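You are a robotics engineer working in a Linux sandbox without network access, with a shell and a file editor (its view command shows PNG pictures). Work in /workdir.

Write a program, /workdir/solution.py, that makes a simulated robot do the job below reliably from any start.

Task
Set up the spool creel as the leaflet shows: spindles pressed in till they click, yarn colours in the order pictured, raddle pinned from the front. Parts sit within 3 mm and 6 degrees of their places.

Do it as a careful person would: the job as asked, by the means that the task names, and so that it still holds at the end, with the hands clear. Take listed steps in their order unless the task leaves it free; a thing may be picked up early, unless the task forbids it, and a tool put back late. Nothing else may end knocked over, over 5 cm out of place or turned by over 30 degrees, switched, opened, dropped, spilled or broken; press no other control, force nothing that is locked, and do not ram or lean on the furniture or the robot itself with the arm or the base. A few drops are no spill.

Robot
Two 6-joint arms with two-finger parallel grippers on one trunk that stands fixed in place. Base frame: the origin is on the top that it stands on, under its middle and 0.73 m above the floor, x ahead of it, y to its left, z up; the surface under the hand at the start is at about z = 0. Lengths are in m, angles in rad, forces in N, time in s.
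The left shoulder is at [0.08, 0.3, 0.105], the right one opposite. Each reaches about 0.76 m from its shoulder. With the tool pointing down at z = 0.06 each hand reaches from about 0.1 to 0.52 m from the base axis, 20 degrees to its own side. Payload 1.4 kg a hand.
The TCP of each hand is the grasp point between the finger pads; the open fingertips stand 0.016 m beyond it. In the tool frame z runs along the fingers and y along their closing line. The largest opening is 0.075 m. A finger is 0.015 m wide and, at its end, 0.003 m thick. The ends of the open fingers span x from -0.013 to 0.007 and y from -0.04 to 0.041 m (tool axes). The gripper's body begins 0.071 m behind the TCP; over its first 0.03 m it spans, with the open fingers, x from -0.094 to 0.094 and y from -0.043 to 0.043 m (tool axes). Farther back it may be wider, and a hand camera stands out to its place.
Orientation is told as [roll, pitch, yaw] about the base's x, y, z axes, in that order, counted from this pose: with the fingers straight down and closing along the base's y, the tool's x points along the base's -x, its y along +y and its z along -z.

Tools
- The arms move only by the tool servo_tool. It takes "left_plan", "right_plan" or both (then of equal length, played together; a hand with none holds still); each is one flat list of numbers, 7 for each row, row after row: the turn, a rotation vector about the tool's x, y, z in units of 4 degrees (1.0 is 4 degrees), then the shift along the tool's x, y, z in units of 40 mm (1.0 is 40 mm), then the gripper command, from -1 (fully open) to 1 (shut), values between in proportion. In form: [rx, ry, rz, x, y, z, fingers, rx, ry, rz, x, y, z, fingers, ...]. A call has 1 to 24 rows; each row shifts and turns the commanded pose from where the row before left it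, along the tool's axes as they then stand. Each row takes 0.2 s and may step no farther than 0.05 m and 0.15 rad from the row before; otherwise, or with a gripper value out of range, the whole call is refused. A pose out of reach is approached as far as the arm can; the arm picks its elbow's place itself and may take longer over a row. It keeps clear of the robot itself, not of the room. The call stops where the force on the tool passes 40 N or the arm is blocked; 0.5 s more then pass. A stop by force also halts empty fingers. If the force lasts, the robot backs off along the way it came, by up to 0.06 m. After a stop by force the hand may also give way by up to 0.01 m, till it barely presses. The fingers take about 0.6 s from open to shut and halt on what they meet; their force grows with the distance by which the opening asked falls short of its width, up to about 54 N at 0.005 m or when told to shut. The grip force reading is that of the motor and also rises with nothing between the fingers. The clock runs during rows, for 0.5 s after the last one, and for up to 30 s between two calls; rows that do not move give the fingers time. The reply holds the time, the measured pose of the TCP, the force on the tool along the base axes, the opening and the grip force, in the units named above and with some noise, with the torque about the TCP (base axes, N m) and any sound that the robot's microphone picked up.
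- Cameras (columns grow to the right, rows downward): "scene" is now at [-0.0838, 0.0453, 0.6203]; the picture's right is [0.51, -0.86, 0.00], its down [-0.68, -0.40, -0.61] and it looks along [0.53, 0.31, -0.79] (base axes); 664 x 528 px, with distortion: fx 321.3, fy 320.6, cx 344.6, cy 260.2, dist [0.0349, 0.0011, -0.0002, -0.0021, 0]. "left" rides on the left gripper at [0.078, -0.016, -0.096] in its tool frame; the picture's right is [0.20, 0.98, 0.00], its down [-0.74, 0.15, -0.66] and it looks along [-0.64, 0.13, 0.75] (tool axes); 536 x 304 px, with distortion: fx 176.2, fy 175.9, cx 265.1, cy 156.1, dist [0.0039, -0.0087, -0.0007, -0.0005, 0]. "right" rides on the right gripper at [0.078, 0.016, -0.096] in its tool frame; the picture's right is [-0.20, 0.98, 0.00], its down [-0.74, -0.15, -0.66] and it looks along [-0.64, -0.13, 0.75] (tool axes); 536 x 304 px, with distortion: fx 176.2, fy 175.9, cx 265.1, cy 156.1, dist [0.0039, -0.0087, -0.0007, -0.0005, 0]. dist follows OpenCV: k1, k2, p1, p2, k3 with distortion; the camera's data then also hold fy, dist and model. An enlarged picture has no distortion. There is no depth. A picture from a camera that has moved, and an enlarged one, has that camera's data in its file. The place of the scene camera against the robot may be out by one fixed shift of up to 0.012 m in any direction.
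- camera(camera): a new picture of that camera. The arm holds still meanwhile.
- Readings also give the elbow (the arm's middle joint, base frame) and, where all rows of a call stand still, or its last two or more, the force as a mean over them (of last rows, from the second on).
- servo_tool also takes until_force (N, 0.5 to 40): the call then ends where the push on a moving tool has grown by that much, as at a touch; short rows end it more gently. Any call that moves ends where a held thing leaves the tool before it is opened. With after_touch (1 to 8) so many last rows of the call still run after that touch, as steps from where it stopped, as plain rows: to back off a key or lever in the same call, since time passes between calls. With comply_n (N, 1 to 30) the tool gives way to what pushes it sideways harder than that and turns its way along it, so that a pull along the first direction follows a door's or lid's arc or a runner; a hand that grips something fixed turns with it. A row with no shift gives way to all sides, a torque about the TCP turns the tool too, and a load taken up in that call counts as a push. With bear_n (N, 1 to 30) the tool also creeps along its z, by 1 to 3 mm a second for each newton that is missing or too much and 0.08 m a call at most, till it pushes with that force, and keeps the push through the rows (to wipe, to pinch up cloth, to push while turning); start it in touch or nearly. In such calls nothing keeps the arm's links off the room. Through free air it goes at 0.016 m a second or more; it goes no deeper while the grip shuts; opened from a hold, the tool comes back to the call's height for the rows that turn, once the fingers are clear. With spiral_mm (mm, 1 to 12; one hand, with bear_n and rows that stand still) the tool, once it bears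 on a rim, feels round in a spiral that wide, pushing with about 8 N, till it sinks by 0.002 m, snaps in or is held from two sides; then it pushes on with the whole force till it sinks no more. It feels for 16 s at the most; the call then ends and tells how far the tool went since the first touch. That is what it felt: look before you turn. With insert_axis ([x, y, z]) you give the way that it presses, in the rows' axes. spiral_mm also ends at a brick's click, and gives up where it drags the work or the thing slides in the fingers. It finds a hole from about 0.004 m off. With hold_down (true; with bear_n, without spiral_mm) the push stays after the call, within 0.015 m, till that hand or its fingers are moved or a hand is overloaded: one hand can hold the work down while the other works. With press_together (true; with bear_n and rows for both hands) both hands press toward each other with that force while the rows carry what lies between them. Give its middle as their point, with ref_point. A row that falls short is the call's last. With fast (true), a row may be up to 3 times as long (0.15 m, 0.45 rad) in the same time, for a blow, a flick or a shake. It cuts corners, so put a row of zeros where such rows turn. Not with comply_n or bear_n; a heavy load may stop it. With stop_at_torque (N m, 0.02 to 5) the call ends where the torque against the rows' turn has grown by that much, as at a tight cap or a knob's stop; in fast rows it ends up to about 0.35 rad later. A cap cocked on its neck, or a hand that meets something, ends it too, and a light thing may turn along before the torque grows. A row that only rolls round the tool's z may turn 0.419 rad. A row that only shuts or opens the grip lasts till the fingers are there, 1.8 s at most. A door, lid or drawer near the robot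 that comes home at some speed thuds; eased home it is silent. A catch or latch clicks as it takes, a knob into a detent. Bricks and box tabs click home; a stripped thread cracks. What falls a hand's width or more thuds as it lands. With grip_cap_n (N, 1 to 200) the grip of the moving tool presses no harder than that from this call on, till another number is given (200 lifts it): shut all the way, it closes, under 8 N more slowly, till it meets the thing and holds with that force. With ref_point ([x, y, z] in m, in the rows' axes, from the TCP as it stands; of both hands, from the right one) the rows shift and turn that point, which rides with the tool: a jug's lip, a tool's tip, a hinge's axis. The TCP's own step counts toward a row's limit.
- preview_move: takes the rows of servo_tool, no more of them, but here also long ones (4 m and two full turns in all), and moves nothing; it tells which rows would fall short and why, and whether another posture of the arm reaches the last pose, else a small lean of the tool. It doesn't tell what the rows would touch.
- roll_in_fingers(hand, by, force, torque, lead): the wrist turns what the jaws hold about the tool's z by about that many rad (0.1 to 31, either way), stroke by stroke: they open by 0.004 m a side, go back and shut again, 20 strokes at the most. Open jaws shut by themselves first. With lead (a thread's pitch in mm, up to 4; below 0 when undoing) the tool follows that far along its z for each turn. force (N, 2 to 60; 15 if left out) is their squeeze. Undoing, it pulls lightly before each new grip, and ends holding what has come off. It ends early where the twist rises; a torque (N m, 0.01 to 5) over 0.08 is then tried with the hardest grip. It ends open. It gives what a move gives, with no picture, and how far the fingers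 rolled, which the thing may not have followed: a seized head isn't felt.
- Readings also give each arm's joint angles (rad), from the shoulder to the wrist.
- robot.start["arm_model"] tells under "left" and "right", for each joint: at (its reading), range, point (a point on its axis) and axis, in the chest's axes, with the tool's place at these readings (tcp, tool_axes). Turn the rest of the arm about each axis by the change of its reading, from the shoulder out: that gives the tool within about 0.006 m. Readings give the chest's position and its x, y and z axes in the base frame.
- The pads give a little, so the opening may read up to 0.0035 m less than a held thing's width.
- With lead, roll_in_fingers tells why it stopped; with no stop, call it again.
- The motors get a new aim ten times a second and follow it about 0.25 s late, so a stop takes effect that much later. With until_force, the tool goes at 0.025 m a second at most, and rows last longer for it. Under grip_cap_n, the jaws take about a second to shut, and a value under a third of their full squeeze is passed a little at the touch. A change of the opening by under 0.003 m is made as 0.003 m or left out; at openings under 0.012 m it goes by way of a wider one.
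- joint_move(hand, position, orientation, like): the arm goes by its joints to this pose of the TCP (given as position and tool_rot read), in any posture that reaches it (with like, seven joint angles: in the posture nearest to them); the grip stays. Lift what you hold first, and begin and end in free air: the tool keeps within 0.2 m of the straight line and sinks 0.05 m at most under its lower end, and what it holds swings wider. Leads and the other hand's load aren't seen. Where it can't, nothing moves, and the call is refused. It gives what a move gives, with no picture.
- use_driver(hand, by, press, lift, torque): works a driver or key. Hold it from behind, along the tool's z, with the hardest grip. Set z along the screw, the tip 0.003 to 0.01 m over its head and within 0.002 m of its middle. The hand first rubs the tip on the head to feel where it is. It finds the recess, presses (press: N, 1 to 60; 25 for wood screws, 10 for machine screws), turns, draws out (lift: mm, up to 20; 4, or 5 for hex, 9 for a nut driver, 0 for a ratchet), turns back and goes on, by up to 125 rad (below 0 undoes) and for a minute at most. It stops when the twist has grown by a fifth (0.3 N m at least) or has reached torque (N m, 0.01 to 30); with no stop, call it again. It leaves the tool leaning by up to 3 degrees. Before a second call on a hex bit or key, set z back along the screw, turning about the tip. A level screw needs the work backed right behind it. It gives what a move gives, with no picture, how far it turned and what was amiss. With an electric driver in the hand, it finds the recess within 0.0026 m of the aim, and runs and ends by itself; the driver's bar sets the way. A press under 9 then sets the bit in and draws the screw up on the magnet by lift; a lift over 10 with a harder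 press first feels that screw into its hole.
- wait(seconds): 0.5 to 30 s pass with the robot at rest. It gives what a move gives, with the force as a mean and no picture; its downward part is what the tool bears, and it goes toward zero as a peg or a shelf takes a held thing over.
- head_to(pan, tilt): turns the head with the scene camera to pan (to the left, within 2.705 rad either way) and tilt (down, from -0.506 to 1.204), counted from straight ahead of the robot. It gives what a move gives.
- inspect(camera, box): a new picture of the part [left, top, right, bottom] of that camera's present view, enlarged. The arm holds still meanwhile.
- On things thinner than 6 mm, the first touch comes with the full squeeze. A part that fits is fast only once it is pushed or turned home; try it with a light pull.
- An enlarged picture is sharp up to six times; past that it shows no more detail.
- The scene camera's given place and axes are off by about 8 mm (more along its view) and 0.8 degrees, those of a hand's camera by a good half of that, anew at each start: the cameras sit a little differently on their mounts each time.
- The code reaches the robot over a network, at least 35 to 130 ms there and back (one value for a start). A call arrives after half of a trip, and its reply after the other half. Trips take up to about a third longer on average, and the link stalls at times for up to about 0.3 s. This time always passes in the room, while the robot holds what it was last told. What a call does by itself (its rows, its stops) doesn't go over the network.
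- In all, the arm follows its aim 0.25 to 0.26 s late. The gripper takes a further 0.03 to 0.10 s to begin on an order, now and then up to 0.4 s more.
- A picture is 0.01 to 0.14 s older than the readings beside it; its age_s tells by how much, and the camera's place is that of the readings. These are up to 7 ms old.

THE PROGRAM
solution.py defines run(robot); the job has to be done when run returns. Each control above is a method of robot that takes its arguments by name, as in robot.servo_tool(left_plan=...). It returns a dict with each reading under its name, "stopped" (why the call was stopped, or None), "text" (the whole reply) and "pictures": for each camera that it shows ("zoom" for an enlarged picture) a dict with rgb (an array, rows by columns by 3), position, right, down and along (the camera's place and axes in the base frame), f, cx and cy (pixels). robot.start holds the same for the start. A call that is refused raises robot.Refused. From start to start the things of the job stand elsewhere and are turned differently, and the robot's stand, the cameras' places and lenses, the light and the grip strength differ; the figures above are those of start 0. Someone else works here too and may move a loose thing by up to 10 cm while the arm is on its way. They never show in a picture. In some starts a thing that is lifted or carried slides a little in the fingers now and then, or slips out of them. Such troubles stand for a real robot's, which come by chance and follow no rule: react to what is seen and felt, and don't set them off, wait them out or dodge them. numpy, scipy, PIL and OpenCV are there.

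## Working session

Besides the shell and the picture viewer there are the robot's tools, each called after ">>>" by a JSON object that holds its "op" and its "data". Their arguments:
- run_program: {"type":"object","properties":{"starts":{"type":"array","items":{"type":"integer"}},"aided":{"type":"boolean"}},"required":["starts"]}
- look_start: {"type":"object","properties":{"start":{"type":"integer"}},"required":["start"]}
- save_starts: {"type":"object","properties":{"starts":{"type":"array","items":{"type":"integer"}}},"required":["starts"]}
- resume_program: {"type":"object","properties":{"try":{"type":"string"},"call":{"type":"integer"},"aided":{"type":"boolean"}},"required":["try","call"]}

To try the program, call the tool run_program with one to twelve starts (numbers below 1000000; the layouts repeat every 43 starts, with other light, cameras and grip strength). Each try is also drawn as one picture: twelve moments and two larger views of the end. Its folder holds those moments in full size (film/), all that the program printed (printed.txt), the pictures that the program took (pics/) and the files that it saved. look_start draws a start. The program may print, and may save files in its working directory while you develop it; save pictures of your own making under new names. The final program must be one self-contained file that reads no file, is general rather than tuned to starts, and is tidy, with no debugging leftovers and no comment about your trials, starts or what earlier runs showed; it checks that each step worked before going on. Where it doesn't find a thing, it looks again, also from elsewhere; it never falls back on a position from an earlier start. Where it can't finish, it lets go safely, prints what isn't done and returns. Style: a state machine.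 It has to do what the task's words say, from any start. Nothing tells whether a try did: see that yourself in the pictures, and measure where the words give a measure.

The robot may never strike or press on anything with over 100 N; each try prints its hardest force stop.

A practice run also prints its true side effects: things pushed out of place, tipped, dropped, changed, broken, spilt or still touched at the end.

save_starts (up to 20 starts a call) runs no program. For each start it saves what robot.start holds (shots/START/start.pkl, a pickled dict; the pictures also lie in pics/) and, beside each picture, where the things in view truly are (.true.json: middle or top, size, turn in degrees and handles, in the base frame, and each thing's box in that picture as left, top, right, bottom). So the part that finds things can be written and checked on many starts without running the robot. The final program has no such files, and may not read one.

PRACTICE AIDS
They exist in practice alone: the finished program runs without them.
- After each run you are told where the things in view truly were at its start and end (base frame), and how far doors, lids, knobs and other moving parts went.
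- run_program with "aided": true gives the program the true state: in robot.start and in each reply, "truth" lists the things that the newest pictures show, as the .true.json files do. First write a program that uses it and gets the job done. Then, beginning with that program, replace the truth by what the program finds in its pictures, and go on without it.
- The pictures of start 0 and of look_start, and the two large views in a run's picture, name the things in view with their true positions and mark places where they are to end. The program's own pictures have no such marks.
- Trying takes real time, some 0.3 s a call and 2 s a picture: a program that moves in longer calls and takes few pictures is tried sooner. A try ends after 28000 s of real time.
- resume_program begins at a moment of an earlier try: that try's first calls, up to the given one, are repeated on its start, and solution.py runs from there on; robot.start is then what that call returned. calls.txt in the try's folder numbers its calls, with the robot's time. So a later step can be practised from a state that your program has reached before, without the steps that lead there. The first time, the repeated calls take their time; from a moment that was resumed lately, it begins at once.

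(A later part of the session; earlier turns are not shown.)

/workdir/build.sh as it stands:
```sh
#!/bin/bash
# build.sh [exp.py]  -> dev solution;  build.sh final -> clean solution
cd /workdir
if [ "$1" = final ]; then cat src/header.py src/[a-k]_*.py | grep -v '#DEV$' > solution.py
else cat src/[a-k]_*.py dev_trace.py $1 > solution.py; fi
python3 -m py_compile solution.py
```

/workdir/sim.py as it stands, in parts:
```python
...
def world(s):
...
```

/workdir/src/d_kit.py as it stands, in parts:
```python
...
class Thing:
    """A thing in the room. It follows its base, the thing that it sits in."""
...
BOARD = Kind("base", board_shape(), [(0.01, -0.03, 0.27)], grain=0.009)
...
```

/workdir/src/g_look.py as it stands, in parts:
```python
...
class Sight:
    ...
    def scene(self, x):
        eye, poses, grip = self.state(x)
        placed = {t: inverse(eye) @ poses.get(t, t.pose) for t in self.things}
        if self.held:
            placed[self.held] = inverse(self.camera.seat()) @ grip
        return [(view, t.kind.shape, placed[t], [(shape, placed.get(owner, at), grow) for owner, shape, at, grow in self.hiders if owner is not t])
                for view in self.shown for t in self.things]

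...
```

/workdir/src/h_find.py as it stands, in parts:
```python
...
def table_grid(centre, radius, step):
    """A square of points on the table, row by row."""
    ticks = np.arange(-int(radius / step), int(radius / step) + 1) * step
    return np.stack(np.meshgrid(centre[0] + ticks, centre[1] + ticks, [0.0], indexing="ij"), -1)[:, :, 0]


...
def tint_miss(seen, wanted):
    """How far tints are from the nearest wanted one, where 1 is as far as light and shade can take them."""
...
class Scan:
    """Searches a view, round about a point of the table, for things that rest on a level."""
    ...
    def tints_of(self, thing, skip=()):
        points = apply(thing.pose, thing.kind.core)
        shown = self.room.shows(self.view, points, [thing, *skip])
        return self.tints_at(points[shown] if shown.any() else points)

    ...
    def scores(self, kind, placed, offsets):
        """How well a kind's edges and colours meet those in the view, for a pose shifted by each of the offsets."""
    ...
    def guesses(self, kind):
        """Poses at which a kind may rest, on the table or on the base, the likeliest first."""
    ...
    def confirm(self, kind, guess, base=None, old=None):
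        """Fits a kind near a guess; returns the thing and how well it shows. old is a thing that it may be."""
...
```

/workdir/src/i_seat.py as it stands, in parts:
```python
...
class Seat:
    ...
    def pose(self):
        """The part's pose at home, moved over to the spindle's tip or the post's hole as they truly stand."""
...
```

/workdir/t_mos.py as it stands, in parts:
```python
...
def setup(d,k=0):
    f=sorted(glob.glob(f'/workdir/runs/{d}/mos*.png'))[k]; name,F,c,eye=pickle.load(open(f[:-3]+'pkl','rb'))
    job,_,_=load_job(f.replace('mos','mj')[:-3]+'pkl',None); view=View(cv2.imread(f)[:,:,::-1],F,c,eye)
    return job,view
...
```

```bash
cd /workdir; cat src/d_kit.py src/g_look.py
```

```text
# ----------------------------------------------------------------------------------------------
# The kit. A part's origin is the end that goes in first, and its z points out of its seat.
# ----------------------------------------------------------------------------------------------

PAD = np.array([-0.003, 0, 0.003])
DOWN = np.diag([-1.0, 1.0, -1.0])
Grasp = collections.namedtuple("Grasp", "tool width cost")


def grasps(width, heights, tilts, azimuth=0, along=(0,), pad=PAD):
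    """Tool poses in a part's frame. heights maps where the pads may sit to what that costs."""
    found = []
    for (height, cost), tilt, y in itertools.product(heights.items(), tilts, along):
        rotation = turn(EZ * azimuth * DEG) @ turn(-EY * tilt * DEG) @ DOWN
        found.append(Grasp(pose((0, y, height), rotation) @ pose(-np.array(pad)), width, cost))
    return found


class Kind:
    """A sort of thing.

    tints are the colours that it shows, turns tells how many turns about its z look alike, tips by which
    angles (about x, about y) it is tipped when it rests on a level, and grain how finely it is searched for.
    """

    def __init__(self, name, shape, tints, turns=1, tips=((0, 0),), grain=0.005):
        self.name, self.shape, self.tints, self.round, self.grain = name, shape, np.array(tints), turns > 2, grain
        self.turns = np.array([flat_pose(0, 0, 2 * np.pi * k / turns) for k in range(turns)])
        self.corners = shape.corners()
        self.middle = self.corners.mean(0)
        inner = np.random.default_rng(0).uniform(shape.low, shape.high, (3000, 3))
        self.core = inner[shape.distance(inner) < -0.0015][:60]
        tipped = [pose(rotation=turn(np.r_[tip, 0] * DEG)) for tip in tips]
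        self.rests = [shifted(rest, -EZ * shape.lowest(rest)) for rest in tipped]
        self.slots = []

    def balls(self):
        skin = self.shape.skin(0.009)
        return np.c_[skin, np.tile((0.001, -0.008), (len(skin), 1))]

    def alike(self, a, b, within):
        """Tells whether two poses look the same."""
        return norm((a @ self.turns - b) @ np.c_[self.corners, np.ones(8)].T, 1).max(1).min() < within


class Part(Kind):
    """A sort of thing that is to be put into a seat.

    It is held by one of the grasps in holds, with the force squeeze.
    On the way there its feet meet mouths at these heights over the seat, a taper as long as lead
    guides them in, stir is how widely it feels for them, and push is the force that seats it at the most.
    The fingers open by release to let go. Where they can't follow it all the way, it is let go at another of
    the stops and one of the pushes does the rest. It is home when it is measured no more than play over the seat.
    """

    def __init__(self, name, shape, tints, turns, tips, grain, holds, mouths, lead, stir, push, play,
                 squeeze=200, feet=((0, 0, 0),), release=0.008, stops=(0,), pushes=()):
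        super().__init__(name, shape, tints, turns, tips, grain)
        hand = np.vstack([hand_balls((0.078, y, -0.096)) for y in (0.016, -0.016)])
        self.grasps = [g for g in holds if (shape.distance(apply(g.tool, hand[:, :3])) - hand[:, 3]).min() > 0.004]
        self.mouths, self.lead, self.push, self.play, self.squeeze = mouths, lead, push, play, squeeze
        self.stir, self.feet = np.array(stir), np.array(feet, float)
        self.release, self.stops, self.pushes = release, stops, pushes


class Thing:
    """A thing in the room. It follows its base, the thing that it sits in."""

    def __init__(self, kind, placed):
        self.kind, self.local, self.base, self.colour, self.home = kind, placed, None, None, False
        self.slots = kind.slots

    @property
    def pose(self):
        return self.base.pose @ self.local if self.base else self.local

    @pose.setter
    def pose(self, placed):
        self.local = inverse(self.base.pose) @ placed if self.base else placed

    def sit_in(self, base):
        placed, self.base = self.pose, base
        self.pose = placed

    @contextlib.contextmanager
    def supposed_at(self, placed):
        """Lets a plan be tried with the thing at another pose."""
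        before, self.pose = self.local, placed
        yield
        self.local = before

    @property
    def pivot(self):
        """The point of its own that it turns about when it gives."""
        return np.zeros(3) if self.home else self.kind.middle

    @property
    def name(self):
        return f"{self.colour} {self.kind.name}" if self.colour else self.kind.name

    @property
    def middle(self):
        return apply(self.pose, self.kind.middle)

    def corners(self):
        return apply(self.pose, self.kind.corners)


def socket(shape, x, y, z, half_x, half_y):
    return shape.loop(np.array([(x + a * half_x, y + b * half_y, z) for a, b in ((1, 1), (-1, 1), (-1, -1), (1, -1))]), EZ)


def board_shape():
    shape = Shape().box((-0.087, -0.17, 0), (0.087, 0.17, BOARD_TOP))
    for x, y in HOLES:
        shape.ring((x, y, BOARD_TOP), 2, 0.0041, 1)
    for x, y in SOCKETS:
        socket(shape, x, y, BOARD_TOP, 0.0092, 0.0072)
    return shape


def holder_shape():
    shape = Shape().box((-0.0219, -0.0523, 0), (0.0219, 0.0523, 0.0177))
    for y in (0.0325, -0.0325):
        socket(shape, 0, y, 0.0177, 0.01, 0.008)
    return shape


def rests_shape():
    shape = Shape()
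    for y, side in itertools.product((0.09, -0.09), (1, -1)):
        near, far = sorted((side * 0.006, side * 0.0148))
        shape.box((near, y - 0.0118, 0), (far, y + 0.0118, 0.0171))
    return shape


def leaflet_shape():
    shape = Shape(0.004).box((0, -0.2105, 0), (0.03, 0.2105, 0.302), False)
    shape.loop([(0, -0.2105, 0), (0, 0.2105, 0), (0, 0.2105, 0.302), (0, -0.2105, 0.302)])
    for y in (-0.101, 0, 0.101):
        shape.line((0, y, 0.0075), (0, y, 0.271))
    for z in (0.1395, 0.271):
        shape.line((0, -0.2, z), (0, 0.2, z))
    return shape.loop(on_leaflet(np.array([(1, 1), (-1, 1), (-1, -1), (1, -1)]) * (0.087, 0.17)))


def on_leaflet(points):
    """Where the leaflet's view from above shows points of the base."""
    return (0, -0.1514, 0.0655) + 0.267 * np.c_[np.zeros(len(points)), points[:, ::-1]]


def spindle_shape():
    shape = Shape().rod((0, 0), 2, 0, 0.0143, 0.004, (False, False)).rod((0, 0), 2, 0.0143, 0.0252, 0.0119)
    return shape.rod((0, 0), 2, 0.0252, 0.103, 0.004, (False, False)).rod((0, 0), 2, 0.103, 0.106, 0.002, edges=False)


def spool_shape():
    shape = Shape().rod((0, 0), 2, 0.002, 0.066, 0.0218).rod((0, 0), 2, 0, 0.068, 0.007, edges=False)
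    return shape.ring((0, 0, 0.068), 2, 0.0046, 1).ring((0, 0, 0), 2, 0.0046, -1)


def post_shape():
    shape = Shape().box((-0.009, -0.007, 0.0016), (0.009, 0.007, 0.016)).box((-0.007, -0.005, 0), (0.007, 0.005, 0.002), False)
    shape.box((-0.01475, -0.01175, 0.016), (0.01475, 0.01175, 0.0617), False)
    half = [(0.01475, 0.016), (0.01475, 0.0856), (0.00555, 0.0856), (0.00555, 0.0617)]
    shape.prism(half + [(-x, z) for x, z in half[::-1]], 1, -0.01175, 0.01175)
    for side in (1, -1):
        near, far = sorted((side * 0.00555, side * 0.01475))
        shape.box((near, -0.01175, 0.0617), (far, 0.01175, 0.0856), False)
        shape.ring((side * 0.015, 0, POST_EYE), 0, 0.0035, side)
    return shape


def raddle_shape():
    shape = Shape().box((-0.0049, -0.1222, 0), (0.0049, 0.1222, 0.009), False).box((-0.0049, -0.15, 0.009), (0.0049, 0.15, 0.0294), False)
    half = [(0.1222, 0), (0.1222, 0.009), (0.1499, 0.009), (0.1499, 0.0294)]
    shape.prism(half + [(-y, z) for y, z in half[::-1]], 0, -0.0049, 0.0049)
    for end in (1, -1):
        for side in (1, -1):
            shape.ring((side * 0.005, end * 0.135, RADDLE_EYE), 0, 0.0038, side)
        for y in (0.025, 0.05, 0.075, 0.1):
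            shape.rod((0, end * y), 2, 0.0294, 0.049, 0.0019, (False, False))
    return shape


def pin_shape():
    shape = Shape(0.001).rod((0, 0), 2, 0.0025, 0.035, 0.003, (False, False)).rod((0, 0), 2, 0.036, 0.048, 0.0079)
    shape.rod((0, 0), 2, 0, 0.0025, 0.0016, edges=False).rod((0, 0), 2, 0.035, 0.051, 0.0049, edges=False)
    return shape.ring((0, 0, 0), 2, 0.0016).ring((0, 0, 0.051), 2, 0.0049, 1)


BOARD_TOP = 0.024
POST_EYE = 0.073
RADDLE_EYE = 0.0191
HOLES = np.array([(0.058, 0.125), (0, 0.075), (0.058, 0.025), (0, -0.025), (0.058, -0.075), (0, -0.125)])
SOCKETS = np.array([(-0.062, 0.135), (-0.062, -0.135)])

# Tints are redness, blueness and lightness: logarithms of ratios, counted from the table's colour.
PAPER, PALE_WOOD = (-0.22, 0.4, 0.4), (-0.12, 0.19, 0.15)
YARNS = {"blue": (-0.5, 1.0, -1.05), "orange": (0.36, -0.5, 0), "cream": (-0.14, 0.26, 0.05), "green": (-0.43, -0.3, -0.55),
         "yellow": (0.06, -0.8, 0), "red": (1.03, 0.46, -0.9), "pink": (0.36, 0.57, -0.2), "purple": (0.32, 0.92, -0.9)}

BOARD = Kind("base", board_shape(), [(0.01, -0.03, 0.27)], grain=0.009)
LEAFLET = Kind("leaflet", leaflet_shape(), [PAPER], 1, [(0, 30)], 0.009)
RACK = Kind("spindle rack", Shape().box((-0.015, -0.09, 0), (0.015, 0.09, 0.0177)), [PALE_WOOD], 2)
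HOLDER = Kind("post holder", holder_shape(), [PALE_WOOD], 2)
BLOCK = Kind("pin block", Shape().box((-0.0124, -0.0449, 0), (0.0124, 0.0449, 0.0396)), [PALE_WOOD])
RESTS = Kind("raddle rests", rests_shape(), [(-0.09, 0.13, -0.2)], 2, grain=0.004)

SPINDLE = Part("spindle", spindle_shape(), [(-0.2, 0.38, -0.9), (-0.08, 0.21, 0)], 24, [(0, 95.8)], 0.004,
               grasps(0.008, {0.058: 0, 0.07: 0.15, 0.085: 0.4, 0.097: 0.8}, range(0, 76, 15))
               + grasps(0.008, {0.05: 1.5, 0.062: 1.5}, (-60, -50), pad=(0.002, 0, 0.011))
               + grasps(0.008, {0.05: 2}, (75, 90), pad=(0, 0, 0.01)),
               mouths=(0.014,), lead=0.001, stir=(0.0018, 0.0018, 0), push=33, play=0.002)
SPOOL = Part("spool", spool_shape(), list(YARNS.values()), 24, [(0, 0), (0, 90)], 0.005,
             grasps(0.044, {0.04: 0, 0.052: 0.1}, range(-30, 76, 15)) + grasps(0.044, {0.04: 0.6}, (-60, -45, 90)),
             mouths=(0.08,), lead=0.003, stir=(0.0015, 0.0015, 0), push=3, play=0.003, squeeze=25)
POST = Part("post", post_shape(), [(0.24, -0.1, -0.7), (0.11, 0.08, -0.4)], 2, [(0, 0), (0, 90), (90, 0)], 0.004,
            grasps(0.024, {0.048: 0}, range(-60, 76, 15)) + grasps(0.03, {0.055: 0, 0.075: 0.15}, range(-60, 76, 15), 90)
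            + grasps(0.024, {0.048: 0.4}, (-60, -50, 60, 70, 90), pad=(0, 0, 0.008))
            + grasps(0.03, {0.055: 0.4, 0.072: 0.5}, (-60, -50, 60, 70, 90), 90, pad=(0, 0, 0.009)),
            mouths=(0.016,), lead=0.002, stir=(0.0015, 0.0015, 0), push=10, play=0.003)
RADDLE = Part("raddle", raddle_shape(), [(-0.1, 0.13, 0.2)], 2, [(0, 0), (0, 90)], 0.006,
              grasps(0.01, {0.02: 0}, range(-45, 46, 15), 90, (0, 0.037, -0.037, 0.062, -0.062))
              + grasps(0.01, {0.02: 3}, range(-45, 61, 15), 90, (0.113, -0.113, 0.138, -0.138)),
              mouths=(0.0236, 0.009), lead=0.002, stir=(0.0015, 0.002, 0.01), push=8, play=0.0045, feet=((0, 0.135, 0), (0, -0.135, 0)))
PIN = Part("pin", pin_shape(), [(0.65, 0.33, -0.2)], 24, [(0, 90)], 0.003,
           grasps(0.016, {0.0505: 0, 0.0525: 0.3, 0.055: 0.8}, range(-70, 31, 10))
           + grasps(0.016, {0.048: 0, 0.051: 0.5}, range(60, 121, 10))
           + grasps(0.016, {0.049: 0.8, 0.052: 1}, (-90, -80, -70, 70, 80, 90, 100, 110), pad=(0, 0, 0.012))
           + grasps(0.016, {0.055: 2}, (-80,), pad=(0, 0, 0.012)),
           mouths=(0.0348, 0.0249), lead=0.0015, stir=(0.0015, 0.0015, 0), push=0, play=0.0022, release=0.018, stops=(0.0015, 0.008),
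           pushes=grasps(0, {0.051: 0}, (-10, 0, 10), pad=(0, 0, 0.016)) + grasps(0, {0.051: 0}, (70, 80, 90), pad=(0.007, 0, 0.01))
           + grasps(0, {0.0515: 0}, (-40, -50, -60), pad=(-0.0135, 0, 0.01))
           + grasps(0, {0.0535: 0.5}, (-75,), pad=(-0.0117, 0, 0.012)) + grasps(0, {0.0555: 1.5}, (-90,), pad=(-0.0095, 0, 0.0145)))

FROM_BEHIND = grasps(0, {0: 0}, (-90, -100, -110), pad=(0.007, 0, 0.01))

LEAFLET.rests[0][2, 3] = 0.002
LEAFLET.core[:, 0] = 0.002
KIT = {BOARD: 1, LEAFLET: 1, HOLDER: 1, BLOCK: 1, RACK: 2, POST: 2, SPINDLE: 6, PIN: 2, RADDLE: 1, RESTS: 1, SPOOL: len(YARNS)}
PARTS = [kind for kind in KIT if isinstance(kind, Part)]
FIXTURES = [kind for kind in KIT if kind not in PARTS]
RACK.slots = [(SPINDLE, pose((0, y, 0.004))) for y in (0.07, 0, -0.07)]
HOLDER.slots = [(POST, pose((0, y, 0.002))) for y in (0.0325, -0.0325)]
BLOCK.slots = [(PIN, pose((0.0207, y, 0.028), turn(-EY * 92 * DEG))) for y in (0.027, -0.027)]


# ----------------------------------------------------------------------------------------------
# Measuring things whose place is roughly known
# ----------------------------------------------------------------------------------------------


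def sliding(thing, shift, spin=0.0):
    """Spreads of a thing that may lie elsewhere on its level and be turned on it. The raddle's rests raise it a little."""
    upright = thing.kind.round and abs(thing.pose[2, 2]) > 0.9
    return np.array([shift, shift, 0.0015 * (thing.kind is RADDLE), 0, 0, 0 if upright else spin])


def wobbling(shift, lean):
    """Spreads of a thing that may be off in every way."""
    return np.array([shift] * 3 + [lean] * 3)


class Sight:
    """One picture, fitted to the camera's error, the loose things' poses and the grip of a held one.

    loose maps things, bases first, to their spreads in the room's axes, gripped are those of the held
    part in the tool's axes, and marks are things whose poses are taken as known.
    """

    def __init__(self, room, camera, views, loose=None, gripped=None, marks=None, steady=False, unseen=()):
        self.camera, self.views, self.view, self.loose = camera, views, views[0], dict(loose or {})
        self.held = camera.held if gripped is not None else None
        self.marks = [t for t in room.things if t.kind in FIXTURES] if marks is None else marks
        self.eye = camera.eye()
        spreads = list(self.loose.values()) + ([gripped] if self.held else [])
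        self.used = np.r_[np.ones(6), *spreads] > 0
        covariance = np.diag(np.r_[np.zeros(6), *spreads] ** 2)
        covariance[:6, :6] = camera.spread() * (1e-4 if steady else 1)
        if self.held and gripped[0] < 0.003:
            ray = unit(camera.grip[:3, 3] - camera.seat()[:3, 3])
            across = np.eye(3) - 0.97 * np.outer(ray, ray)
            covariance[-6:-3, -6:-3] = across @ covariance[-6:-3, -6:-3] @ across
        self.covariance = covariance[self.used][:, self.used]

        back = inverse(self.eye)
        self.hiders = [(t, t.kind.shape, back @ t.pose, 0.0002) for t in room.things if t not in unseen and self.shows(t.corners())]
        for arm in room.arms:
            if arm is camera:
                self.hiders.append((arm, gripper_shape(arm.opening), inverse(arm.seat()), 0.0005))
            else:
                self.hiders += [(arm, shape, back @ link, 0.004) for shape, link in zip(LINKS, arm.links())
                                if self.shows(apply(link, shape.corners()))]
        self.things = list(self.loose) + ([self.held] if self.held else []) + [t for t in self.marks if t not in self.loose and self.shows(t.corners())]
        self.fit, self.support, self.close_support, self.count = None, {}, {}, {}

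    def shows(self, corners):
        local = apply(inverse(self.eye), corners)
        pixels = self.view.pixels(local)
        return local[:, 2].max() > 0 and (pixels.max(0) > -20).all() and (pixels.min(0) < self.view.size + 20).all()

    def state(self, x):
        """The camera's pose, the loose things' poses and the grip at the parameters x."""
        steps = np.zeros(len(self.used))
        steps[self.used] = x
        steps = steps.reshape(-1, 6)
        poses = {}
        for thing, step in zip(self.loose, steps[1:]):
            placed = poses[thing.base] @ thing.local if thing.base in poses else thing.pose
            poses[thing] = nudged(placed @ pose(thing.pivot), step) @ pose(-thing.pivot)
        grip = self.held and nudged(pose(PAD), steps[-1]) @ pose(-PAD) @ self.camera.grip
        return nudged(self.eye, steps[0]), poses, grip

    def scene(self, x):
        eye, poses, grip = self.state(x)
        placed = {t: inverse(eye) @ poses.get(t, t.pose) for t in self.things}
        if self.held:
            placed[self.held] = inverse(self.camera.seat()) @ grip
        return [(view, t.kind.shape, placed[t], [(shape, placed.get(owner, at), grow) for owner, shape, at, grow in self.hiders if owner is not t])
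                for view in self.shown for t in self.things]

    def run(self):
        if not self.things:
            return self
        self.shown, spread = self.views[:1], 0.0
        for x in np.linalg.cholesky(self.covariance).T:
            moves = [self.view.pixels(apply(a[2], t.kind.middle)) - self.view.pixels(apply(b[2], t.kind.middle))
                     for t, a, b in zip(self.things, self.scene(0.01 * x), self.scene(0 * x))]
            spread = spread + (norm(np.array(moves), 1) / 0.01) ** 2
        reach = np.clip(2.5 * np.sqrt(np.min(spread) if not self.loose and not self.held else np.max(spread[:len(self.loose) + bool(self.held)])), 8, 70)
        self.fit = Fit(self.scene, self.covariance).run(int(reach), 12 if reach < 20 else 40)
        self.support, self.count = dict(zip(self.things, self.fit.support)), dict(zip(self.things, self.fit.counts))
        if len(self.views) > 1:
            self.shown = self.views
            self.fit = Fit(self.scene, self.covariance, self.fit.x).run(8, 0)
        self.close_support = dict(zip(self.things, self.fit.support[-len(self.things):]))
        trace_sight(self, reach)  #DEV
        return self

    def share(self, thing):
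        """How much of a thing is in the picture and not hidden."""
        whole = visible_edges(None, thing.kind.shape, inverse(self.eye) @ thing.pose)[0]
        return self.count.get(thing, 0) / max(len(whole), 1)

    def mean_support(self, things):
        """How well those of some things that show clearly are borne out, by the wide view and the close one."""
        shown = [(2 * self.support[t] + self.close_support[t] * (t.kind in PARTS)) / (2 + (t.kind in PARTS)) for t in things if self.count.get(t, 0) >= 25]
        return np.mean(shown) if shown else 0

    def sees(self, thing):
        return self.count.get(thing, 0) >= 12 and self.support[thing] >= (0.4 if thing.kind is PIN else 0.55)

    def misses(self, thing):
        """Tells whether a thing that ought to show well doesn't."""
        return self.count.get(thing, 0) >= 40 and self.support[thing] < 0.4 and (thing.kind is BOARD or self.share(thing) > 0.6)

    def agrees(self):
        """Tells whether the picture bears out most of what is known."""
        return sum(self.support[t] * self.count[t] for t in self.things) > max(60, 0.55 * sum(self.count.values()))

    def keep(self):
        """Takes over what the fit has found."""
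        eye, poses, grip = self.state(self.fit.x)
        self.camera.learn(self.fit.x[:6], self.fit.covariance[:6, :6])
        for view in self.views:
            view.eye = eye
        for thing, placed in poses.items():
            thing.pose = placed
        if self.held:
            self.camera.grip = grip
        if self.camera.held:
            self.camera.held.pose = self.camera.tool() @ self.camera.grip
```

```bash
cd /workdir; ./build.sh; (python3 t_mos.py -v 047_start86 048_start8 > /tmp/a.txt 2>&1 &) ; python3 t_mos.py -v 043_start52 043_start60 > /tmp/b.txt 2>&1; cat /tmp/a.txt /tmp/b.txt; ls runs/047_start86/ runs/048_start8 | head -30
```

```text
   found? base 0.34 [636. -74.  12.] yaw 4  
047_start86 3s NO BOARD
   found? base 0.53 [ 39. 542.  12.] yaw 0  
048_start8 3s NO BOARD
FOUND base 0.85 [ 327. -244.   12.] yaw -0  
FOUND leaflet 0.83 [ 596. -296.  125.] yaw -1  
FOUND post holder 0.88 [ 257. -499.    9.] yaw -0  
FOUND pin block 0.77 [ 264. -621.   20.] yaw -0  
FOUND spindle rack 0.70 [ 377. -541.    9.] yaw -0  
FOUND spindle rack 0.64 [ 471. -183.    9.] yaw 176  
   found? post 0.13 [ 260. -534.   45.] yaw 7  in post holder
FOUND post 0.83 [ 162. -428.   43.] yaw 40  
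FOUND post 0.76 [ 166. -171.   43.] yaw 69  
FOUND spindle 0.87 [ 377. -471.   57.] yaw -0  in spindle rack
FOUND spindle 0.87 [ 377. -541.   57.] yaw -0  in spindle rack
FOUND spindle 0.87 [ 376. -610.   57.] yaw -0  in spindle rack
FOUND spindle 0.85 [ 480. -573.    9.] yaw 136 lying 
FOUND spindle 0.81 [ 478. -646.    9.] yaw 132 lying 
FOUND spindle 0.76 [ 482. -500.    9.] yaw 141 lying 
FOUND pin 0.81 [ 259. -648.   27.] yaw -180 lying in pin block
FOUND pin 0.80 [ 259. -595.   27.] yaw 177 lying in pin block
FOUND raddle 0.86 [ 446. -242.   26.] yaw 176  
   found? raddle rests 0.35 [ 461. -405.    9.] yaw 171  
FOUND blue spool 0.85 [338.  77.  34.] yaw 0  
FOUND purple spool 0.83 [248.  80.  34.] yaw 0  
FOUND pink spool 0.82 [339. 155.  34.] yaw 0  
FOUND red spool 0.80 [411. -11.  34.] yaw 0  
FOUND cream spool 0.79 [496.   4.  34.] yaw 0  
FOUND green spool 0.75 [174.  49.  34.] yaw 0  
FOUND yellow spool 0.73 [345. -23.  34.] yaw 0  
FOUND orange spool 0.71 [117. -72.  34.] yaw 0  
leaflet ['blue', 'orange', 'cream', 'green', 'yellow', 'red'] [0.64 0.66 0.38 0.26 0.47 0.56]
043_start52 47s FALSE spindle rack [ 471 -184    9], FALSE spindle [ 480 -573    9], FALSE spindle [ 478 -646    9], FALSE spindle [ 482 -500    9] | missing spindle rack, raddle rests, spindle, spindle, spindle
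FOUND base 0.86 [290. 183.  12.] yaw 2  
FOUND leaflet 0.73 [593. 177. 125.] yaw -1  
FOUND post holder 0.76 [234. -80.   9.] yaw 2  
FOUND pin block 0.79 [ 245. -202.   20.] yaw 1  
FOUND spindle rack 0.77 [ 356. -119.    9.] yaw 1  
   found? spindle rack 0.60 [ 426. -117.    9.] yaw 1  
   found? post 0.11 [237. -50.  45.] yaw 6  in post holder
FOUND post 0.83 [192. -63.  43.] yaw 61  
FOUND post 0.81 [ 20. -75.  43.] yaw 113  
FOUND spindle 0.89 [354. -49.  57.] yaw 1  in spindle rack
FOUND spindle 0.89 [ 356. -119.   57.] yaw 1  in spindle rack
FOUND spindle 0.76 [ 358. -189.   57.] yaw 1  in spindle rack
FOUND spindle 0.68 [467. -54.   9.] yaw 171 lying 
FOUND spindle 0.66 [ 468. -129.    9.] yaw 165 lying 
FOUND pin 0.83 [ 241. -230.   27.] yaw -179 lying in pin block
FOUND pin 0.81 [ 240. -176.   27.] yaw -179 lying in pin block
FOUND raddle 0.75 [419. 146.  26.] yaw 4  
   found? raddle rests 0.48 [512. 454.   9.] yaw 45  
FOUND blue spool 0.82 [312. 503.  34.] yaw 0  
FOUND purple spool 0.81 [208. 497.  34.] yaw 0  
FOUND red spool 0.81 [403. 440.  34.] yaw 0  
FOUND orange spool 0.80 [154. 383.  34.] yaw 0  
FOUND pink spool 0.79 [296. 574.  34.] yaw 0  
FOUND green spool 0.79 [196. 618.  34.] yaw 0  
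FOUND cream spool 0.74 [452. 521.  34.] yaw 0  
FOUND yellow spool 0.70 [300. 404.  34.] yaw 0  
leaflet ['blue', 'orange', 'cream', 'green', 'yellow', 'red'] [0.46 0.82 0.44 0.46 0.44 0.46]
043_start60 51s FALSE spindle [467 -54   9], FALSE orange spool [154 384  34] | missing spindle rack, raddle rests, spindle, spindle, spindle, orange spool
runs/047_start86/:
calls.txt
film
film.png
mj0018.pkl
mj0030.pkl
mj0042.pkl
mj0054.pkl
mos0018.pkl
mos0018.png
mos0030.pkl
mos0030.png
mos0042.pkl
mos0042.png
mos0054.pkl
mos0054.png
out.txt
printed.txt
solution.py

runs/048_start8:
calls.txt
ck0078.pkl
ck0093.pkl
ck0097.pkl
ck0117.pkl
ck0133.pkl
ck0135.pkl
ck0158.pkl
ck0175.pkl
```

```bash
cd /workdir; python3 -c "
import cv2,glob,numpy as np
ims=[cv2.imread(sorted(glob.glob(f'runs/{d}/mos*.png'))[0]) for d in ('047_start86','048_start8')]
print([i.shape for i in ims])
cv2.imwrite('view/a.png',np.vstack([cv2.resize(i,(1000,795),interpolation=cv2.INTER_AREA) for i in ims]))"; cat runs/047_start86/printed.txt | head; grep -a -n "base" runs/047_start86/out.txt | head; grep -a -n "base" runs/048_start8/out.txt | head
```

```text
[(1572, 1992, 3), (1572, 1992, 3)]
Not done: all of it
8:[18 22s]    found? base 0.34 [636. -74.  12.] yaw 4  
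9:[30 22s]    found? base 0.27 [316.   1.  12.] yaw -1  
11:[42 22s]    found? base 0.36 [645. -68.  12.] yaw 3  
12:[54 22s]    found? base 0.33 [  21. -234.   12.] yaw -1  
8:[18 22s]    found? base 0.53 [ 39. 542.  12.] yaw 0  
9:[30 22s]    found? base 0.36 [ 32. 371.  12.] yaw -0  
10:[42 22s] FOUND base 0.85 [308. 269.  12.] yaw 0  
11:[42 22s]    pic 1 s f991 r70 base 0.85/260 | [ 0.7  1.1 -3.5 -0.2  0.4  0. ] [-0.1 -0.2  0.   0.   0.   0. ]
12:[42 22s]    pic 2 s f991 r19 base 0.85/260 | [ 0.1  0.   0.1 -0.   0.  -0. ]
40:[42 22s]    pic 3 s f991 r14 leaflet 0.81/260 holder 0.91/260 block 0.86/209 rack 0.94/192 rack 0.87/228 post 0.88/256 post 0.87/260 raddle 0.85/260 rests 0.74/125 spool 0.87/95 spool 0.86/154 spool 0.85/154 spool 0.85/154 spool 0.83/153 spool 0.81/154 spool 0.69/153 base 0.85/260 | [ 0.1 -2.3 -1.5  0.2 -0.   0.1] [ 0.   0.2  0.   0.   0.  -0.1] [-0.1  0.1  0.   0.   0.  -0. ] [-0.1  0.5  0.   0.   0.   0.1] [-0.4  0.3  0.   0.   0.  -0.1] [-0.3  0.4  0.   0.   0.  -0. ] [ 0.1 -0.4  0.   0.   0.   0. ] [-0.  -0.4  0.   0.   0.   0. ] [-0.4  0.   0.5  0.   0.  -0.1] [ 0.   0.2  0.   0.   0.  -0.1] [0. 0. 0. 0. 0. 0.] [0.1 0.3 0.  0.  0.  0. ] [0.2 0.5 0.  0.  0.  0. ] [0.2 0.4 0.  0.  0.  0. ] [0.4 0.7 0.  0.  0.  0. ] [0.2 0.7 0.  0.  0.  0. ] [0.1 0.2 0.  0.  0.  0. ]
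43:[46 76s]    pic 4 l f152 r47 base 0.98/173 leaflet 0.61/260 rack 0.86/200 rack 0.95/72 spindle 0.85/130 spindle 0.86/139 spindle 0.88/139 spindle 0.77/4 spindle 0.82/139 spindle 0.82/99 raddle 0.84/260 rests 0.84/126 spool 0.88/121 spool 0.91/153 spool 0.91/126 spool 0.61/14 spool 0.71/153 | [-2.1  3.6  2.   0.3 -0.3  3.4]
47:[50 84s]    pic 6 l f152 r8 base 0.98/122 leaflet 0.66/260 raddle 0.84/227 rests 0.86/66 spool 0.87/115 spool 0.87/153 spool 0.84/110 spool 0.91/113 spool 0.87/153 | [-0.7 -3.1  0.4 -0.3  0.  -0. ]
49:[56 90s]    pic 7 l f304 r20 base 0.65/6 leaflet 0.60/13 spool 0.86/152 spool 0.87/152 spool 0.86/153 spool 0.76/129 spool 0.84/132 spool 0.86/153 spool 0.68/153 | [ 2.3  1.8  0.5 -1.  -0.4 -1. ]
72:[83 142s]    pic 11 l f152 r16 post 0.72/260 post 0.81/255 base 0.93/260 leaflet 0.62/173 holder 0.87/205 block 0.89/216 rack 0.73/36 rack 0.76/117 rests 0.25/7 | [ 1.7 -1.5 -1.8  0.1 -0.5  0.1] [-0.  -0.4  0.   0.   0.   0.4] [-0.1 -1.   0.   0.   0.   0. ]
```

View /workdir/view/a.png

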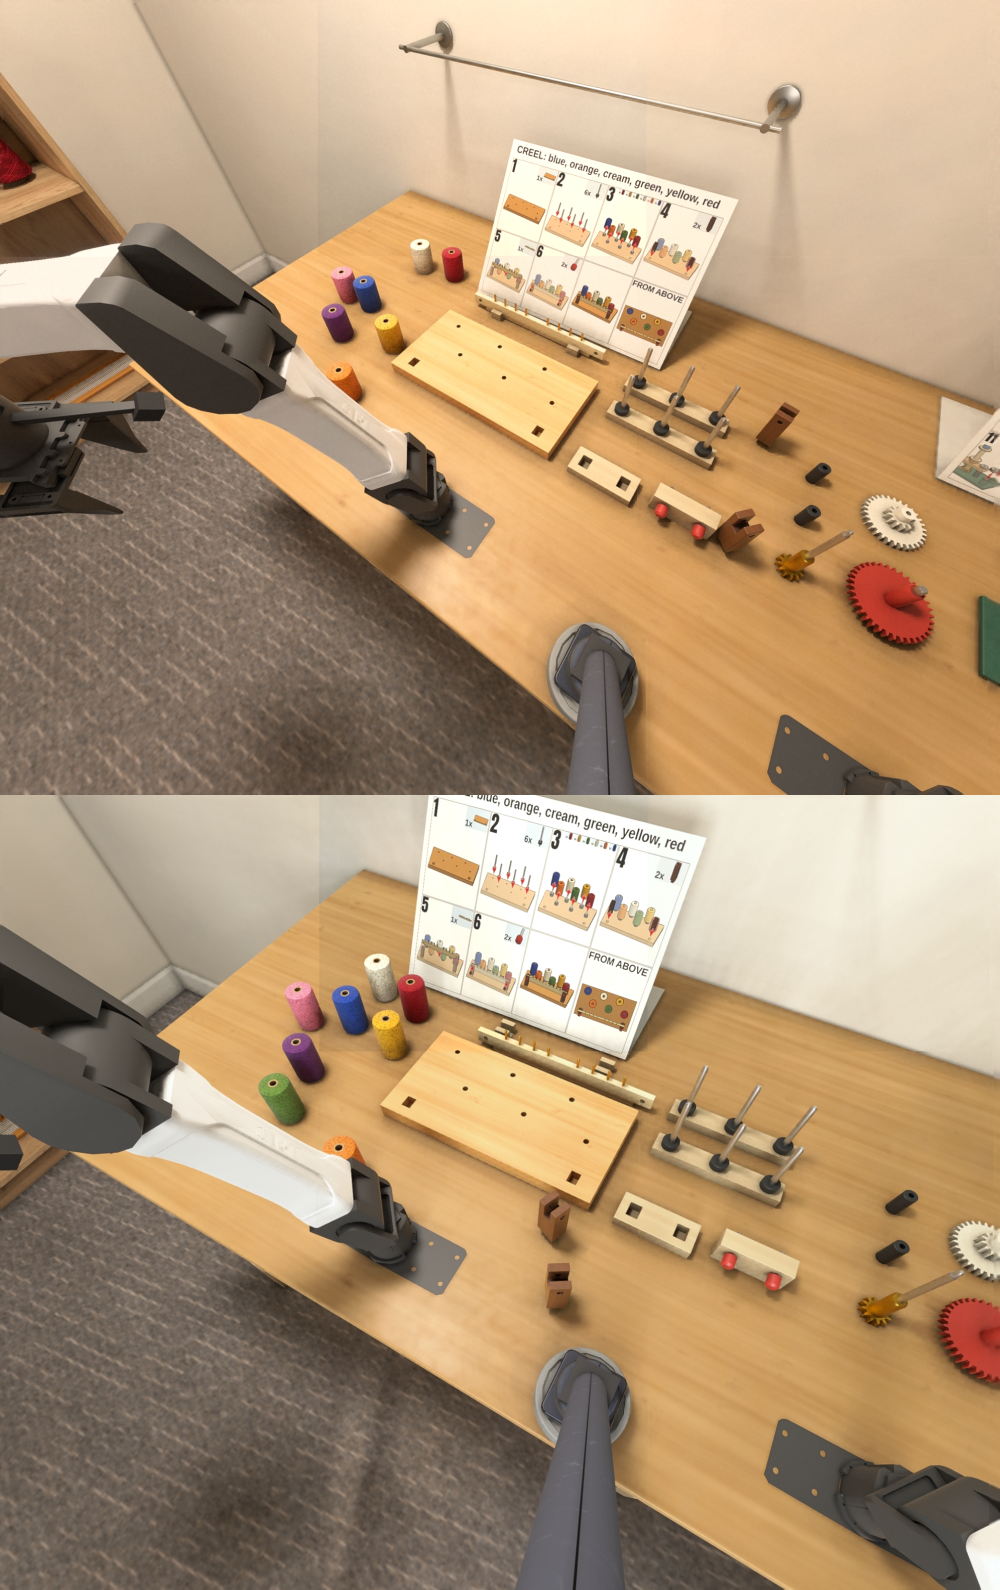

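```bash
cd /workdir; cat > /tmp/d1.py <<'E'
import sys
sys.argv=['x']
__name__='m'
exec(open('/workdir/t_mos.py').read())
for d in ('047_start86','048_start8','043_start60'):
    job,view=setup(d); w=job.shop; s=int(d.split('start')[1])
    B,T=world(s%43)
    sc=Scan(w.room,w.head,view,(0.3,0),0.8)
    t=Thing(BOARD,B)
    print(d,'table',sc.table,'board tints',np.median(sc.tints_of(t),0), (tint_miss(sc.tints_of(t),BOARD.tints)<1).mean(), B[:3,3])
    g=sc.guesses(BOARD); print(len(g),[ (x[:2,3]*1000).round() for x in g[:12]])
    grid=table_grid(B[:3,3],0.03,0.009).reshape(-1,3)
    S=sc.scores(BOARD,B,grid-B[:3,3]); print('score',S.max(),grid[S.argmax()])
    th,r=sc.confirm(BOARD,B); print('confirm',r,th.pose[:3,3])
E
python3 /tmp/d1.py
```

```text
047_start86 table [207.95 153.98  91.87] board tints [-0.15  0.09  0.27] 0.016666666666666666 [0.31 0.36 0.  ]
40 [array([273., 756.]), array([408., -72.]), array([ 354., -108.]), array([507., 135.]), array([507., 711.]), array([417., -81.]), array([336.,   9.]), array([534.,  45.]), array([543., 729.]), array([309.,   9.]), array([597., 756.]), array([561., 738.])]
score 0.22764218602861677 [0.32 0.35 0.  ]
confirm 0.39537200542409034 [0.31 0.36 0.  ]
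048_start8 table [201.63 155.8   96.96] board tints [-0.07  0.06  0.24] 0.48333333333333334 [0.31 0.26 0.  ]
40 [array([318., 171.]), array([471., 711.]), array([318., 126.]), array([ 39., 378.]), array([525.,  45.]), array([ 39., 540.]), array([219., 612.]), array([ 39., 522.]), array([498.,  45.]), array([ 318., -108.]), array([318.,  63.]), array([309., 738.])]
score 0.4108105779630798 [0.32 0.27 0.  ]
confirm 0.8171288096160352 [0.31 0.26 0.  ]
043_start60 table [194.08 147.99  89.91] board tints [-0.04  0.03  0.26] 0.7333333333333333 [0.31 0.16 0.  ]
40 [array([291., 153.]), array([282., 153.]), array([291.,  54.]), array([ 183., -243.]), array([ 129., -225.]), array([ 174., -243.]), array([ 147., -252.]), array([ 156., -216.]), array([291., 252.]), array([183., 495.]), array([ 120., -234.]), array([  93., -216.])]
score 0.46280636021069116 [0.29 0.15 0.  ]
confirm 0.8544851864487898 [0.3  0.16 0.  ]
```

```bash
cd /workdir; ls shots | wc -l; ls shots | tr '\n' ' '; ls shots/1 shots/1/pics; python3 -c "
import json,glob
print(open(glob.glob('shots/1/pics/*scene.true.json')[0]).read()[:1500])"; ls runs | tr '\n' ' ' | cut -c1-3000; du -sh runs; df -h /workdir | tail -1
```

```text
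43
0 1 10 11 12 13 14 15 16 17 18 19 2 20 21 22 23 24 25 26 27 28 29 3 30 31 32 33 34 35 36 37 38 39 4 40 41 42 5 6 7 8 9 shots/1:
pics
start.pkl

shots/1/pics:
000_left.json
000_left.png
000_left.true.json
000_right.json
000_right.png
000_right.true.json
000_scene.json
000_scene.png
000_scene.true.json
{"time_s": 0.0, "things": [{"name": "blue warp spool", "centre": [0.269, 0.616, 0.034], "size": [0.044, 0.044, 0.068], "yaw": -89.0, "tilt": 0, "foot_top_z": [0.0, 0.068], "box": [228, 189, 250, 216]}, {"name": "orange warp spool", "centre": [0.051, 0.518, 0.034], "size": [0.044, 0.044, 0.068], "yaw": 61.0, "tilt": 0, "foot_top_z": [0.0, 0.068], "box": [191, 259, 221, 288]}, {"name": "cream warp spool", "centre": [0.372, 0.621, 0.034], "size": [0.044, 0.044, 0.068], "yaw": -70.0, "tilt": 0, "foot_top_z": [0.0, 0.068], "box": [252, 168, 271, 194]}, {"name": "green warp spool", "centre": [0.042, 0.651, 0.034], "size": [0.044, 0.044, 0.068], "yaw": -163.0, "tilt": 0, "foot_top_z": [0.0, 0.068], "box": [148, 238, 181, 267]}, {"name": "yellow warp spool", "centre": [0.155, 0.558, 0.034], "size": [0.044, 0.044, 0.068], "yaw": -98.0, "tilt": 0, "foot_top_z": [0.0, 0.068], "box": [213, 223, 238, 251]}, {"name": "red warp spool", "centre": [0.321, 0.522, 0.034], "size": [0.044, 0.044, 0.068], "yaw": 85.0, "tilt": 0, "foot_top_z": [0.0, 0.068], "box": [267, 190, 275, 215]}, {"name": "forked post", "centre": [0.126, 0.035, 0.043], "size": [0.024, 0.03, 0.086], "yaw": -140.0, "tilt": 0, "foot_top_z": [0.0, 0.086], "box": [396, 332, 420, 358]}, {"name": "forked post", "centre": [0.252, -0.169, 0.043], "size": [0.024, 0.03, 0.086], "yaw": 3.0, "tilt": 0, "foot_top_z": [0.0, 0.086], "box": [512, 330, 549, 359]}, {"name": "raddle", "centre": [0.385, 0.35, 0.025], "size": [0.3, 0.01, 0.05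], "
002_start1 005_start0 006_start0 007_start0 008_start0 009_start15 009_start25 009_start35 010_start0 010_start13 010_start2 010_start36 010_start39 010_start40 010_start5 010_start9 011_start35 011_start78 012_start0 013_start0 014_start0 015_start0 016_start0 017_start0 017_start22 018_start0 019_start0 020_start0 021_start0 022_start0 023_start0 024_start0 025_start0 026_start0 027_start0 028_start0 029_start0 030_start0 031_start0 032_start0 033_start0 034_start0 035_start0 036_start0 037_start0 038_start0 039_start15 039_start2 039_start32 039_start36 039_start5 039_start7 039_start9 040_start0 041_start1 041_start13 041_start15 041_start22 041_start36 041_start40 041_start7 041_start9 042_start1 042_start13 042_start22 042_start25 042_start39 042_start40 042_start7 042_start9 043_start43 043_start52 043_start56 043_start57 043_start60 043_start65 043_start66 043_start67 043_start73 043_start74 044_start0 044_start43 044_start86 045_start0 045_start1 046_start126 046_start43 046_start44 046_start52 046_start56 046_start57 046_start65 046_start66 046_start67 046_start98 047_start126 047_start21 047_start27 047_start46 047_start49 047_start52 047_start54 047_start56 047_start78 047_start86 048_start126 048_start16 048_start21 048_start43 048_start46 048_start52 048_start54 048_start56 048_start78 048_start8 
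7.5G	runs
/dev/vda        252G  9.2G   72G  12% /
```

```bash
cd /workdir; sed -n '/^def lying/,/^def find_board/p' sim.py; cat stub.py | head -40; cat src/c_vision.py
```

```text
def lying(k,x,y,yaw): r=POST.rests[k]; return Thing(POST,pose((x,y,0),turn(EZ*yaw*DEG))@shifted(r,-apply(r,POST.middle)*(1,1,0)))
def world(s):
    B,T=true_things(s); T.append(Thing(LEAFLET,LEAF.get(s,B@flat_pose(0.2,0)@LEAFLET.rests[0])))
    def spool(c,p): T.append(Thing(SPOOL,p)); T[-1].colour=c
    spool('purple',B@flat_pose(-.075,.32)); spool('pink',B@flat_pose(.015,.395))
    if s in(15,17,37): spool('orange',B@flat_pose(-.149,.243))
    T+={2:[lying(1,.331,.01,L2)],15:[lying(2,.318,-.083,94)],36:[lying(2,.141,.039,-54)],7:[Thing(POST,flat_pose(.166,.361,36*DEG))],32:[Thing(POST,flat_pose(*P32))]}.get(s,[])
    for t in T:
        for b in T:
            if any(k is t.kind and norm((b.pose@p)[:3,3]-t.pose[:3,3])<0.003 for k,p in b.kind.slots): t.sit_in(b)
    return B,T
LEAF={**pickle.load(open('/workdir/leaf0.pkl','rb')),**pickle.load(open('/workdir/leaf1.pkl','rb'))}; L2=25; P32=(.192,.37,176*DEG)
def find_board(w):
import json,pickle
def truth(s):
    T={}
    for c in ['scene','left','right']:
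        for t in json.load(open(f'/workdir/shots/{s%43}/pics/000_{c}.true.json'))['things']: T[(t['name'],tuple(t['centre']))]=t
    return list(T.values())
def true_things(s):
    T=truth(s); s%=43
    pin=[t['centre'] for t in T if t['name']=='locking pin']
    bx=pin[0][0]+0.062; by=round((pin[0][1]+0.353-0.01)/0.05)*0.05+0.01 if len(pin)==2 or s!=99 else 0
    B=flat_pose(bx,by)
    out=[Thing(k,B@flat_pose(x,y)) for k,x,y in [(BOARD,0,0),(RACK,.055,-.3),(RACK,.125,-.3),(HOLDER,-.065,-.2575),(BLOCK,-.0575,-.38),(RESTS,.15,0)]]
    out+=[Thing(SPINDLE,B@flat_pose(x,y,0,0.004)) for x in (.055,.125) for y in (-.23,-.3,-.37)]
    out+=[Thing(PIN,B@pose((-0.0368,y,0.028),turn(EY*-92*DEG))) for y in (-.353,-.407)]
    for t in T:
        c=np.array(t['centre'])
        if 'warp' in t['name']: out.append(Thing(SPOOL,flat_pose(c[0],c[1]))); out[-1].colour=t['name'].split()[0]
        if 'raddle' in t['name']: out.append(Thing(RADDLE,flat_pose(c[0],c[1],(t['yaw']+90)*DEG,c[2]-0.025)))
        if 'post' in t['name'] and t['tilt']==0: out.append(Thing(POST,flat_pose(c[0],c[1],(t['yaw']+90)*DEG)))
    return B,out


# ----------------------------------------------------------------------------------------------
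# Pictures, and fitting the edges of known shapes to them
# ----------------------------------------------------------------------------------------------

def camera_pose(picture):
    axes = np.array([picture["right"], picture["down"], picture["along"]], float).T
    return pose(picture["position"], Rotation.from_matrix(axes).as_matrix())


class View:
    """A picture without distortion, and eye, the pose of its camera."""

    def __init__(self, rgb, f, centre, eye):
        self.rgb, self.f, self.centre, self.eye = np.ascontiguousarray(rgb), f, np.array(centre), eye
        self.size = np.array(self.rgb.shape[1::-1])
        self.smooth = cv2.GaussianBlur(self.rgb.astype(np.float32), (0, 0), 0.7)

    def pixels(self, local):
        return local[..., :2] / np.maximum(local[..., 2:], 1e-3) * self.f + self.centre

    def project(self, points):
        return self.pixels(apply(inverse(self.eye), points))

    def inside(self, pixels, border=3):
        return ((pixels > border) & (pixels < self.size - 1 - border)).all(-1)

    def rays(self, pixels):
        flat = (np.asarray(pixels, float) - self.centre) / self.f
        return np.concatenate([flat, np.ones_like(flat[..., :1])], -1) @ self.eye[:3, :3].T

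    def on_level(self, pixels, z):
        rays = self.rays(pixels)
        return self.eye[:3, 3] + rays * (z - self.eye[2, 3]) / np.minimum(rays[..., 2:], -1e-3)

    def sample(self, pixels, image=None):
        """Values of the image at an array of pixels of any shape."""
        image = self.smooth if image is None else image
        flat = pixels.reshape(-1, 2).astype(np.float32)
        grid = np.pad(flat, ((0, 512 - len(flat) % 512), (0, 0))).reshape(-1, 512, 2)
        values = cv2.remap(image, grid, None, cv2.INTER_LINEAR, borderMode=cv2.BORDER_REPLICATE)
        return values.reshape(-1, *image.shape[2:])[:len(flat)].reshape(pixels.shape[:-1] + image.shape[2:])


def visible_edges(view, shape, placed, hiders=(), most=260):
    """Edge points and tangents that show in the view. Poses are given in the camera's frame."""
    eye = inverse(placed)[:3, 3]
    points, tangents = shape.edges_from(eye)
    local = apply(placed, points)
    keep = (local[:, 2] > 0.02) & (view is None or view.inside(view.pixels(local)))
    keep &= norm(np.cross(tangents, unit(points - eye)), 1) > 0.15
    points, tangents, local = points[keep], tangents[keep], local[keep]
    keep = shape.first_hit(eye, points, -0.0002) > 1 - 0.0008 / norm(local, 1)
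    for other, other_placed, grow in hiders:
        back = inverse(other_placed)
        keep &= other.first_hit(back[:3, 3], apply(back, local), grow) > 1 - 0.004 / norm(local, 1)
    chosen = np.flatnonzero(keep)
    if len(chosen) > most:
        chosen = chosen[np.linspace(0, len(chosen) - 1, most).astype(int)]
    return points[chosen], tangents[chosen]


def edge_normals(view, placed, points, tangents):
    pixels = view.pixels(apply(placed, points))
    along = unit(view.pixels(apply(placed, points + 1e-4 * tangents)) - pixels)
    return pixels, along[:, ::-1] * (1, -1)


def edge_candidates(view, pixels, normals, reach, count=3):
    """Offsets along the normals of the clearest edges within reach, and how clear each is (0..1)."""
    steps = np.arange(-reach - 2, reach + 3)
    aside = np.array([-1.5, 0, 1.5])[:, None, None, None] * (normals[:, ::-1] * (1, -1))[:, None]
    where = pixels[:, None] + steps[:, None] * normals[:, None]
    colours = view.sample(where + aside).mean(0)
    level = (colours[:, 3:-1] + colours[:, 1:-3]).mean(2) / 2 + 50
    slope = norm(colours[:, 2:] - colours[:, :-2], 2)
    before, middle, after = slope[:, :-2], slope[:, 1:-1], slope[:, 2:]
    peaks = np.where((middle > before) & (middle >= after) & view.inside(where[:, 2:-2], 1), middle / level, 0)
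    offsets = steps[2:-2] + 0.5 * (before - after) / np.minimum(before - 2 * middle + after, -1e-6)
    order = np.argsort(-peaks, 1)[:, :count]
    clear = np.clip((np.take_along_axis(peaks, order, 1) - 0.03) / 0.12, 0, 1)
    return np.take_along_axis(offsets, order, 1), clear


class Fit:
    """Finds the parameters at which the edges of shapes lie on the edges in pictures.

    scene(x) lists (view, shape, the shape's pose in the camera's frame, hiders) for parameters x,
    which are expected about zero with the given covariance.
    """

    def __init__(self, scene, covariance, start=None):
        self.scene, self.prior = scene, np.linalg.inv(covariance)
        self.x = np.zeros(len(covariance)) if start is None else np.array(start, float)
        self.covariance, self.information = covariance, np.zeros_like(covariance)
        self.support, self.counts = [], []

    def _measure(self, reach):
        terms = self.scene(self.x)
        moved = [self.scene(self.x + 1e-5 * e) for e in np.eye(len(self.x))]
        found = []
        for k, (view, shape, placed, hiders) in enumerate(terms):
            points, tangents = visible_edges(view, shape, placed, hiders)
            pixels, normals = edge_normals(view, placed, points, tangents)
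            slopes = [((view.pixels(apply(m[k][2], points)) - pixels) * normals).sum(1) / 1e-5 for m in moved]
            found.append((np.array(slopes).T, *edge_candidates(view, pixels, normals, reach)))
        self.counts = [len(f[0]) for f in found]
        return [np.vstack(part) for part in zip(*found)]

    def _best_step(self, slopes, offsets, clear, widths, step):
        for width in widths:
            misses = offsets - (slopes @ step)[:, None]
            weights = clear * np.exp(-0.5 * (misses / width) ** 2)
            weights /= weights.sum(1, keepdims=True) + 0.3
            noise = 4 * max(width, 1.0) ** 2
            information = slopes.T @ (weights.sum(1)[:, None] * slopes) / noise
            pull = slopes.T @ (weights * offsets).sum(1) / noise - self.prior @ self.x
            step = np.linalg.solve(information + self.prior, pull)
        misses = offsets - (slopes @ step)[:, None]
        hits = (clear * np.exp(-0.5 * (misses / 1.2) ** 2)).max(1)
        score = hits.sum() - 0.5 * (self.x + step) @ self.prior @ (self.x + step)
        return score, step, information, hits

    def run(self, reach=12, tries=12):
        """Fits within so many pixels of the start, from several first guesses; returns itself."""
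        random = np.random.default_rng(0)
        for stage, now in enumerate((reach, max(4, reach // 3), 3)):
            slopes, offsets, clear = self._measure(int(now))
            if not len(slopes):
                self.support = [0.0] * len(self.counts)
                return self
            zero = np.zeros(len(self.x))
            results = [self._best_step(slopes, offsets, clear, np.geomspace(now / 2, 0.8, 8), zero)]
            for _ in range(tries if stage == 0 else 0):
                guess = random.multivariate_normal(zero, self.covariance)
                guess *= min(1, 0.5 * now / (np.std(slopes @ guess) + 1e-9))
                results.append(self._best_step(slopes, offsets, clear, np.geomspace(max(now / 4, 1), 0.8, 8), guess))
            self.score, step, self.information, hits = max(results, key=lambda r: r[0])
            self.x = self.x + step
        self.covariance = np.linalg.inv(self.information + self.prior)
        self.support = [float(h.mean()) if len(h) else 0.0 for h in np.split(hits, np.cumsum(self.counts)[:-1])]
        return self
```

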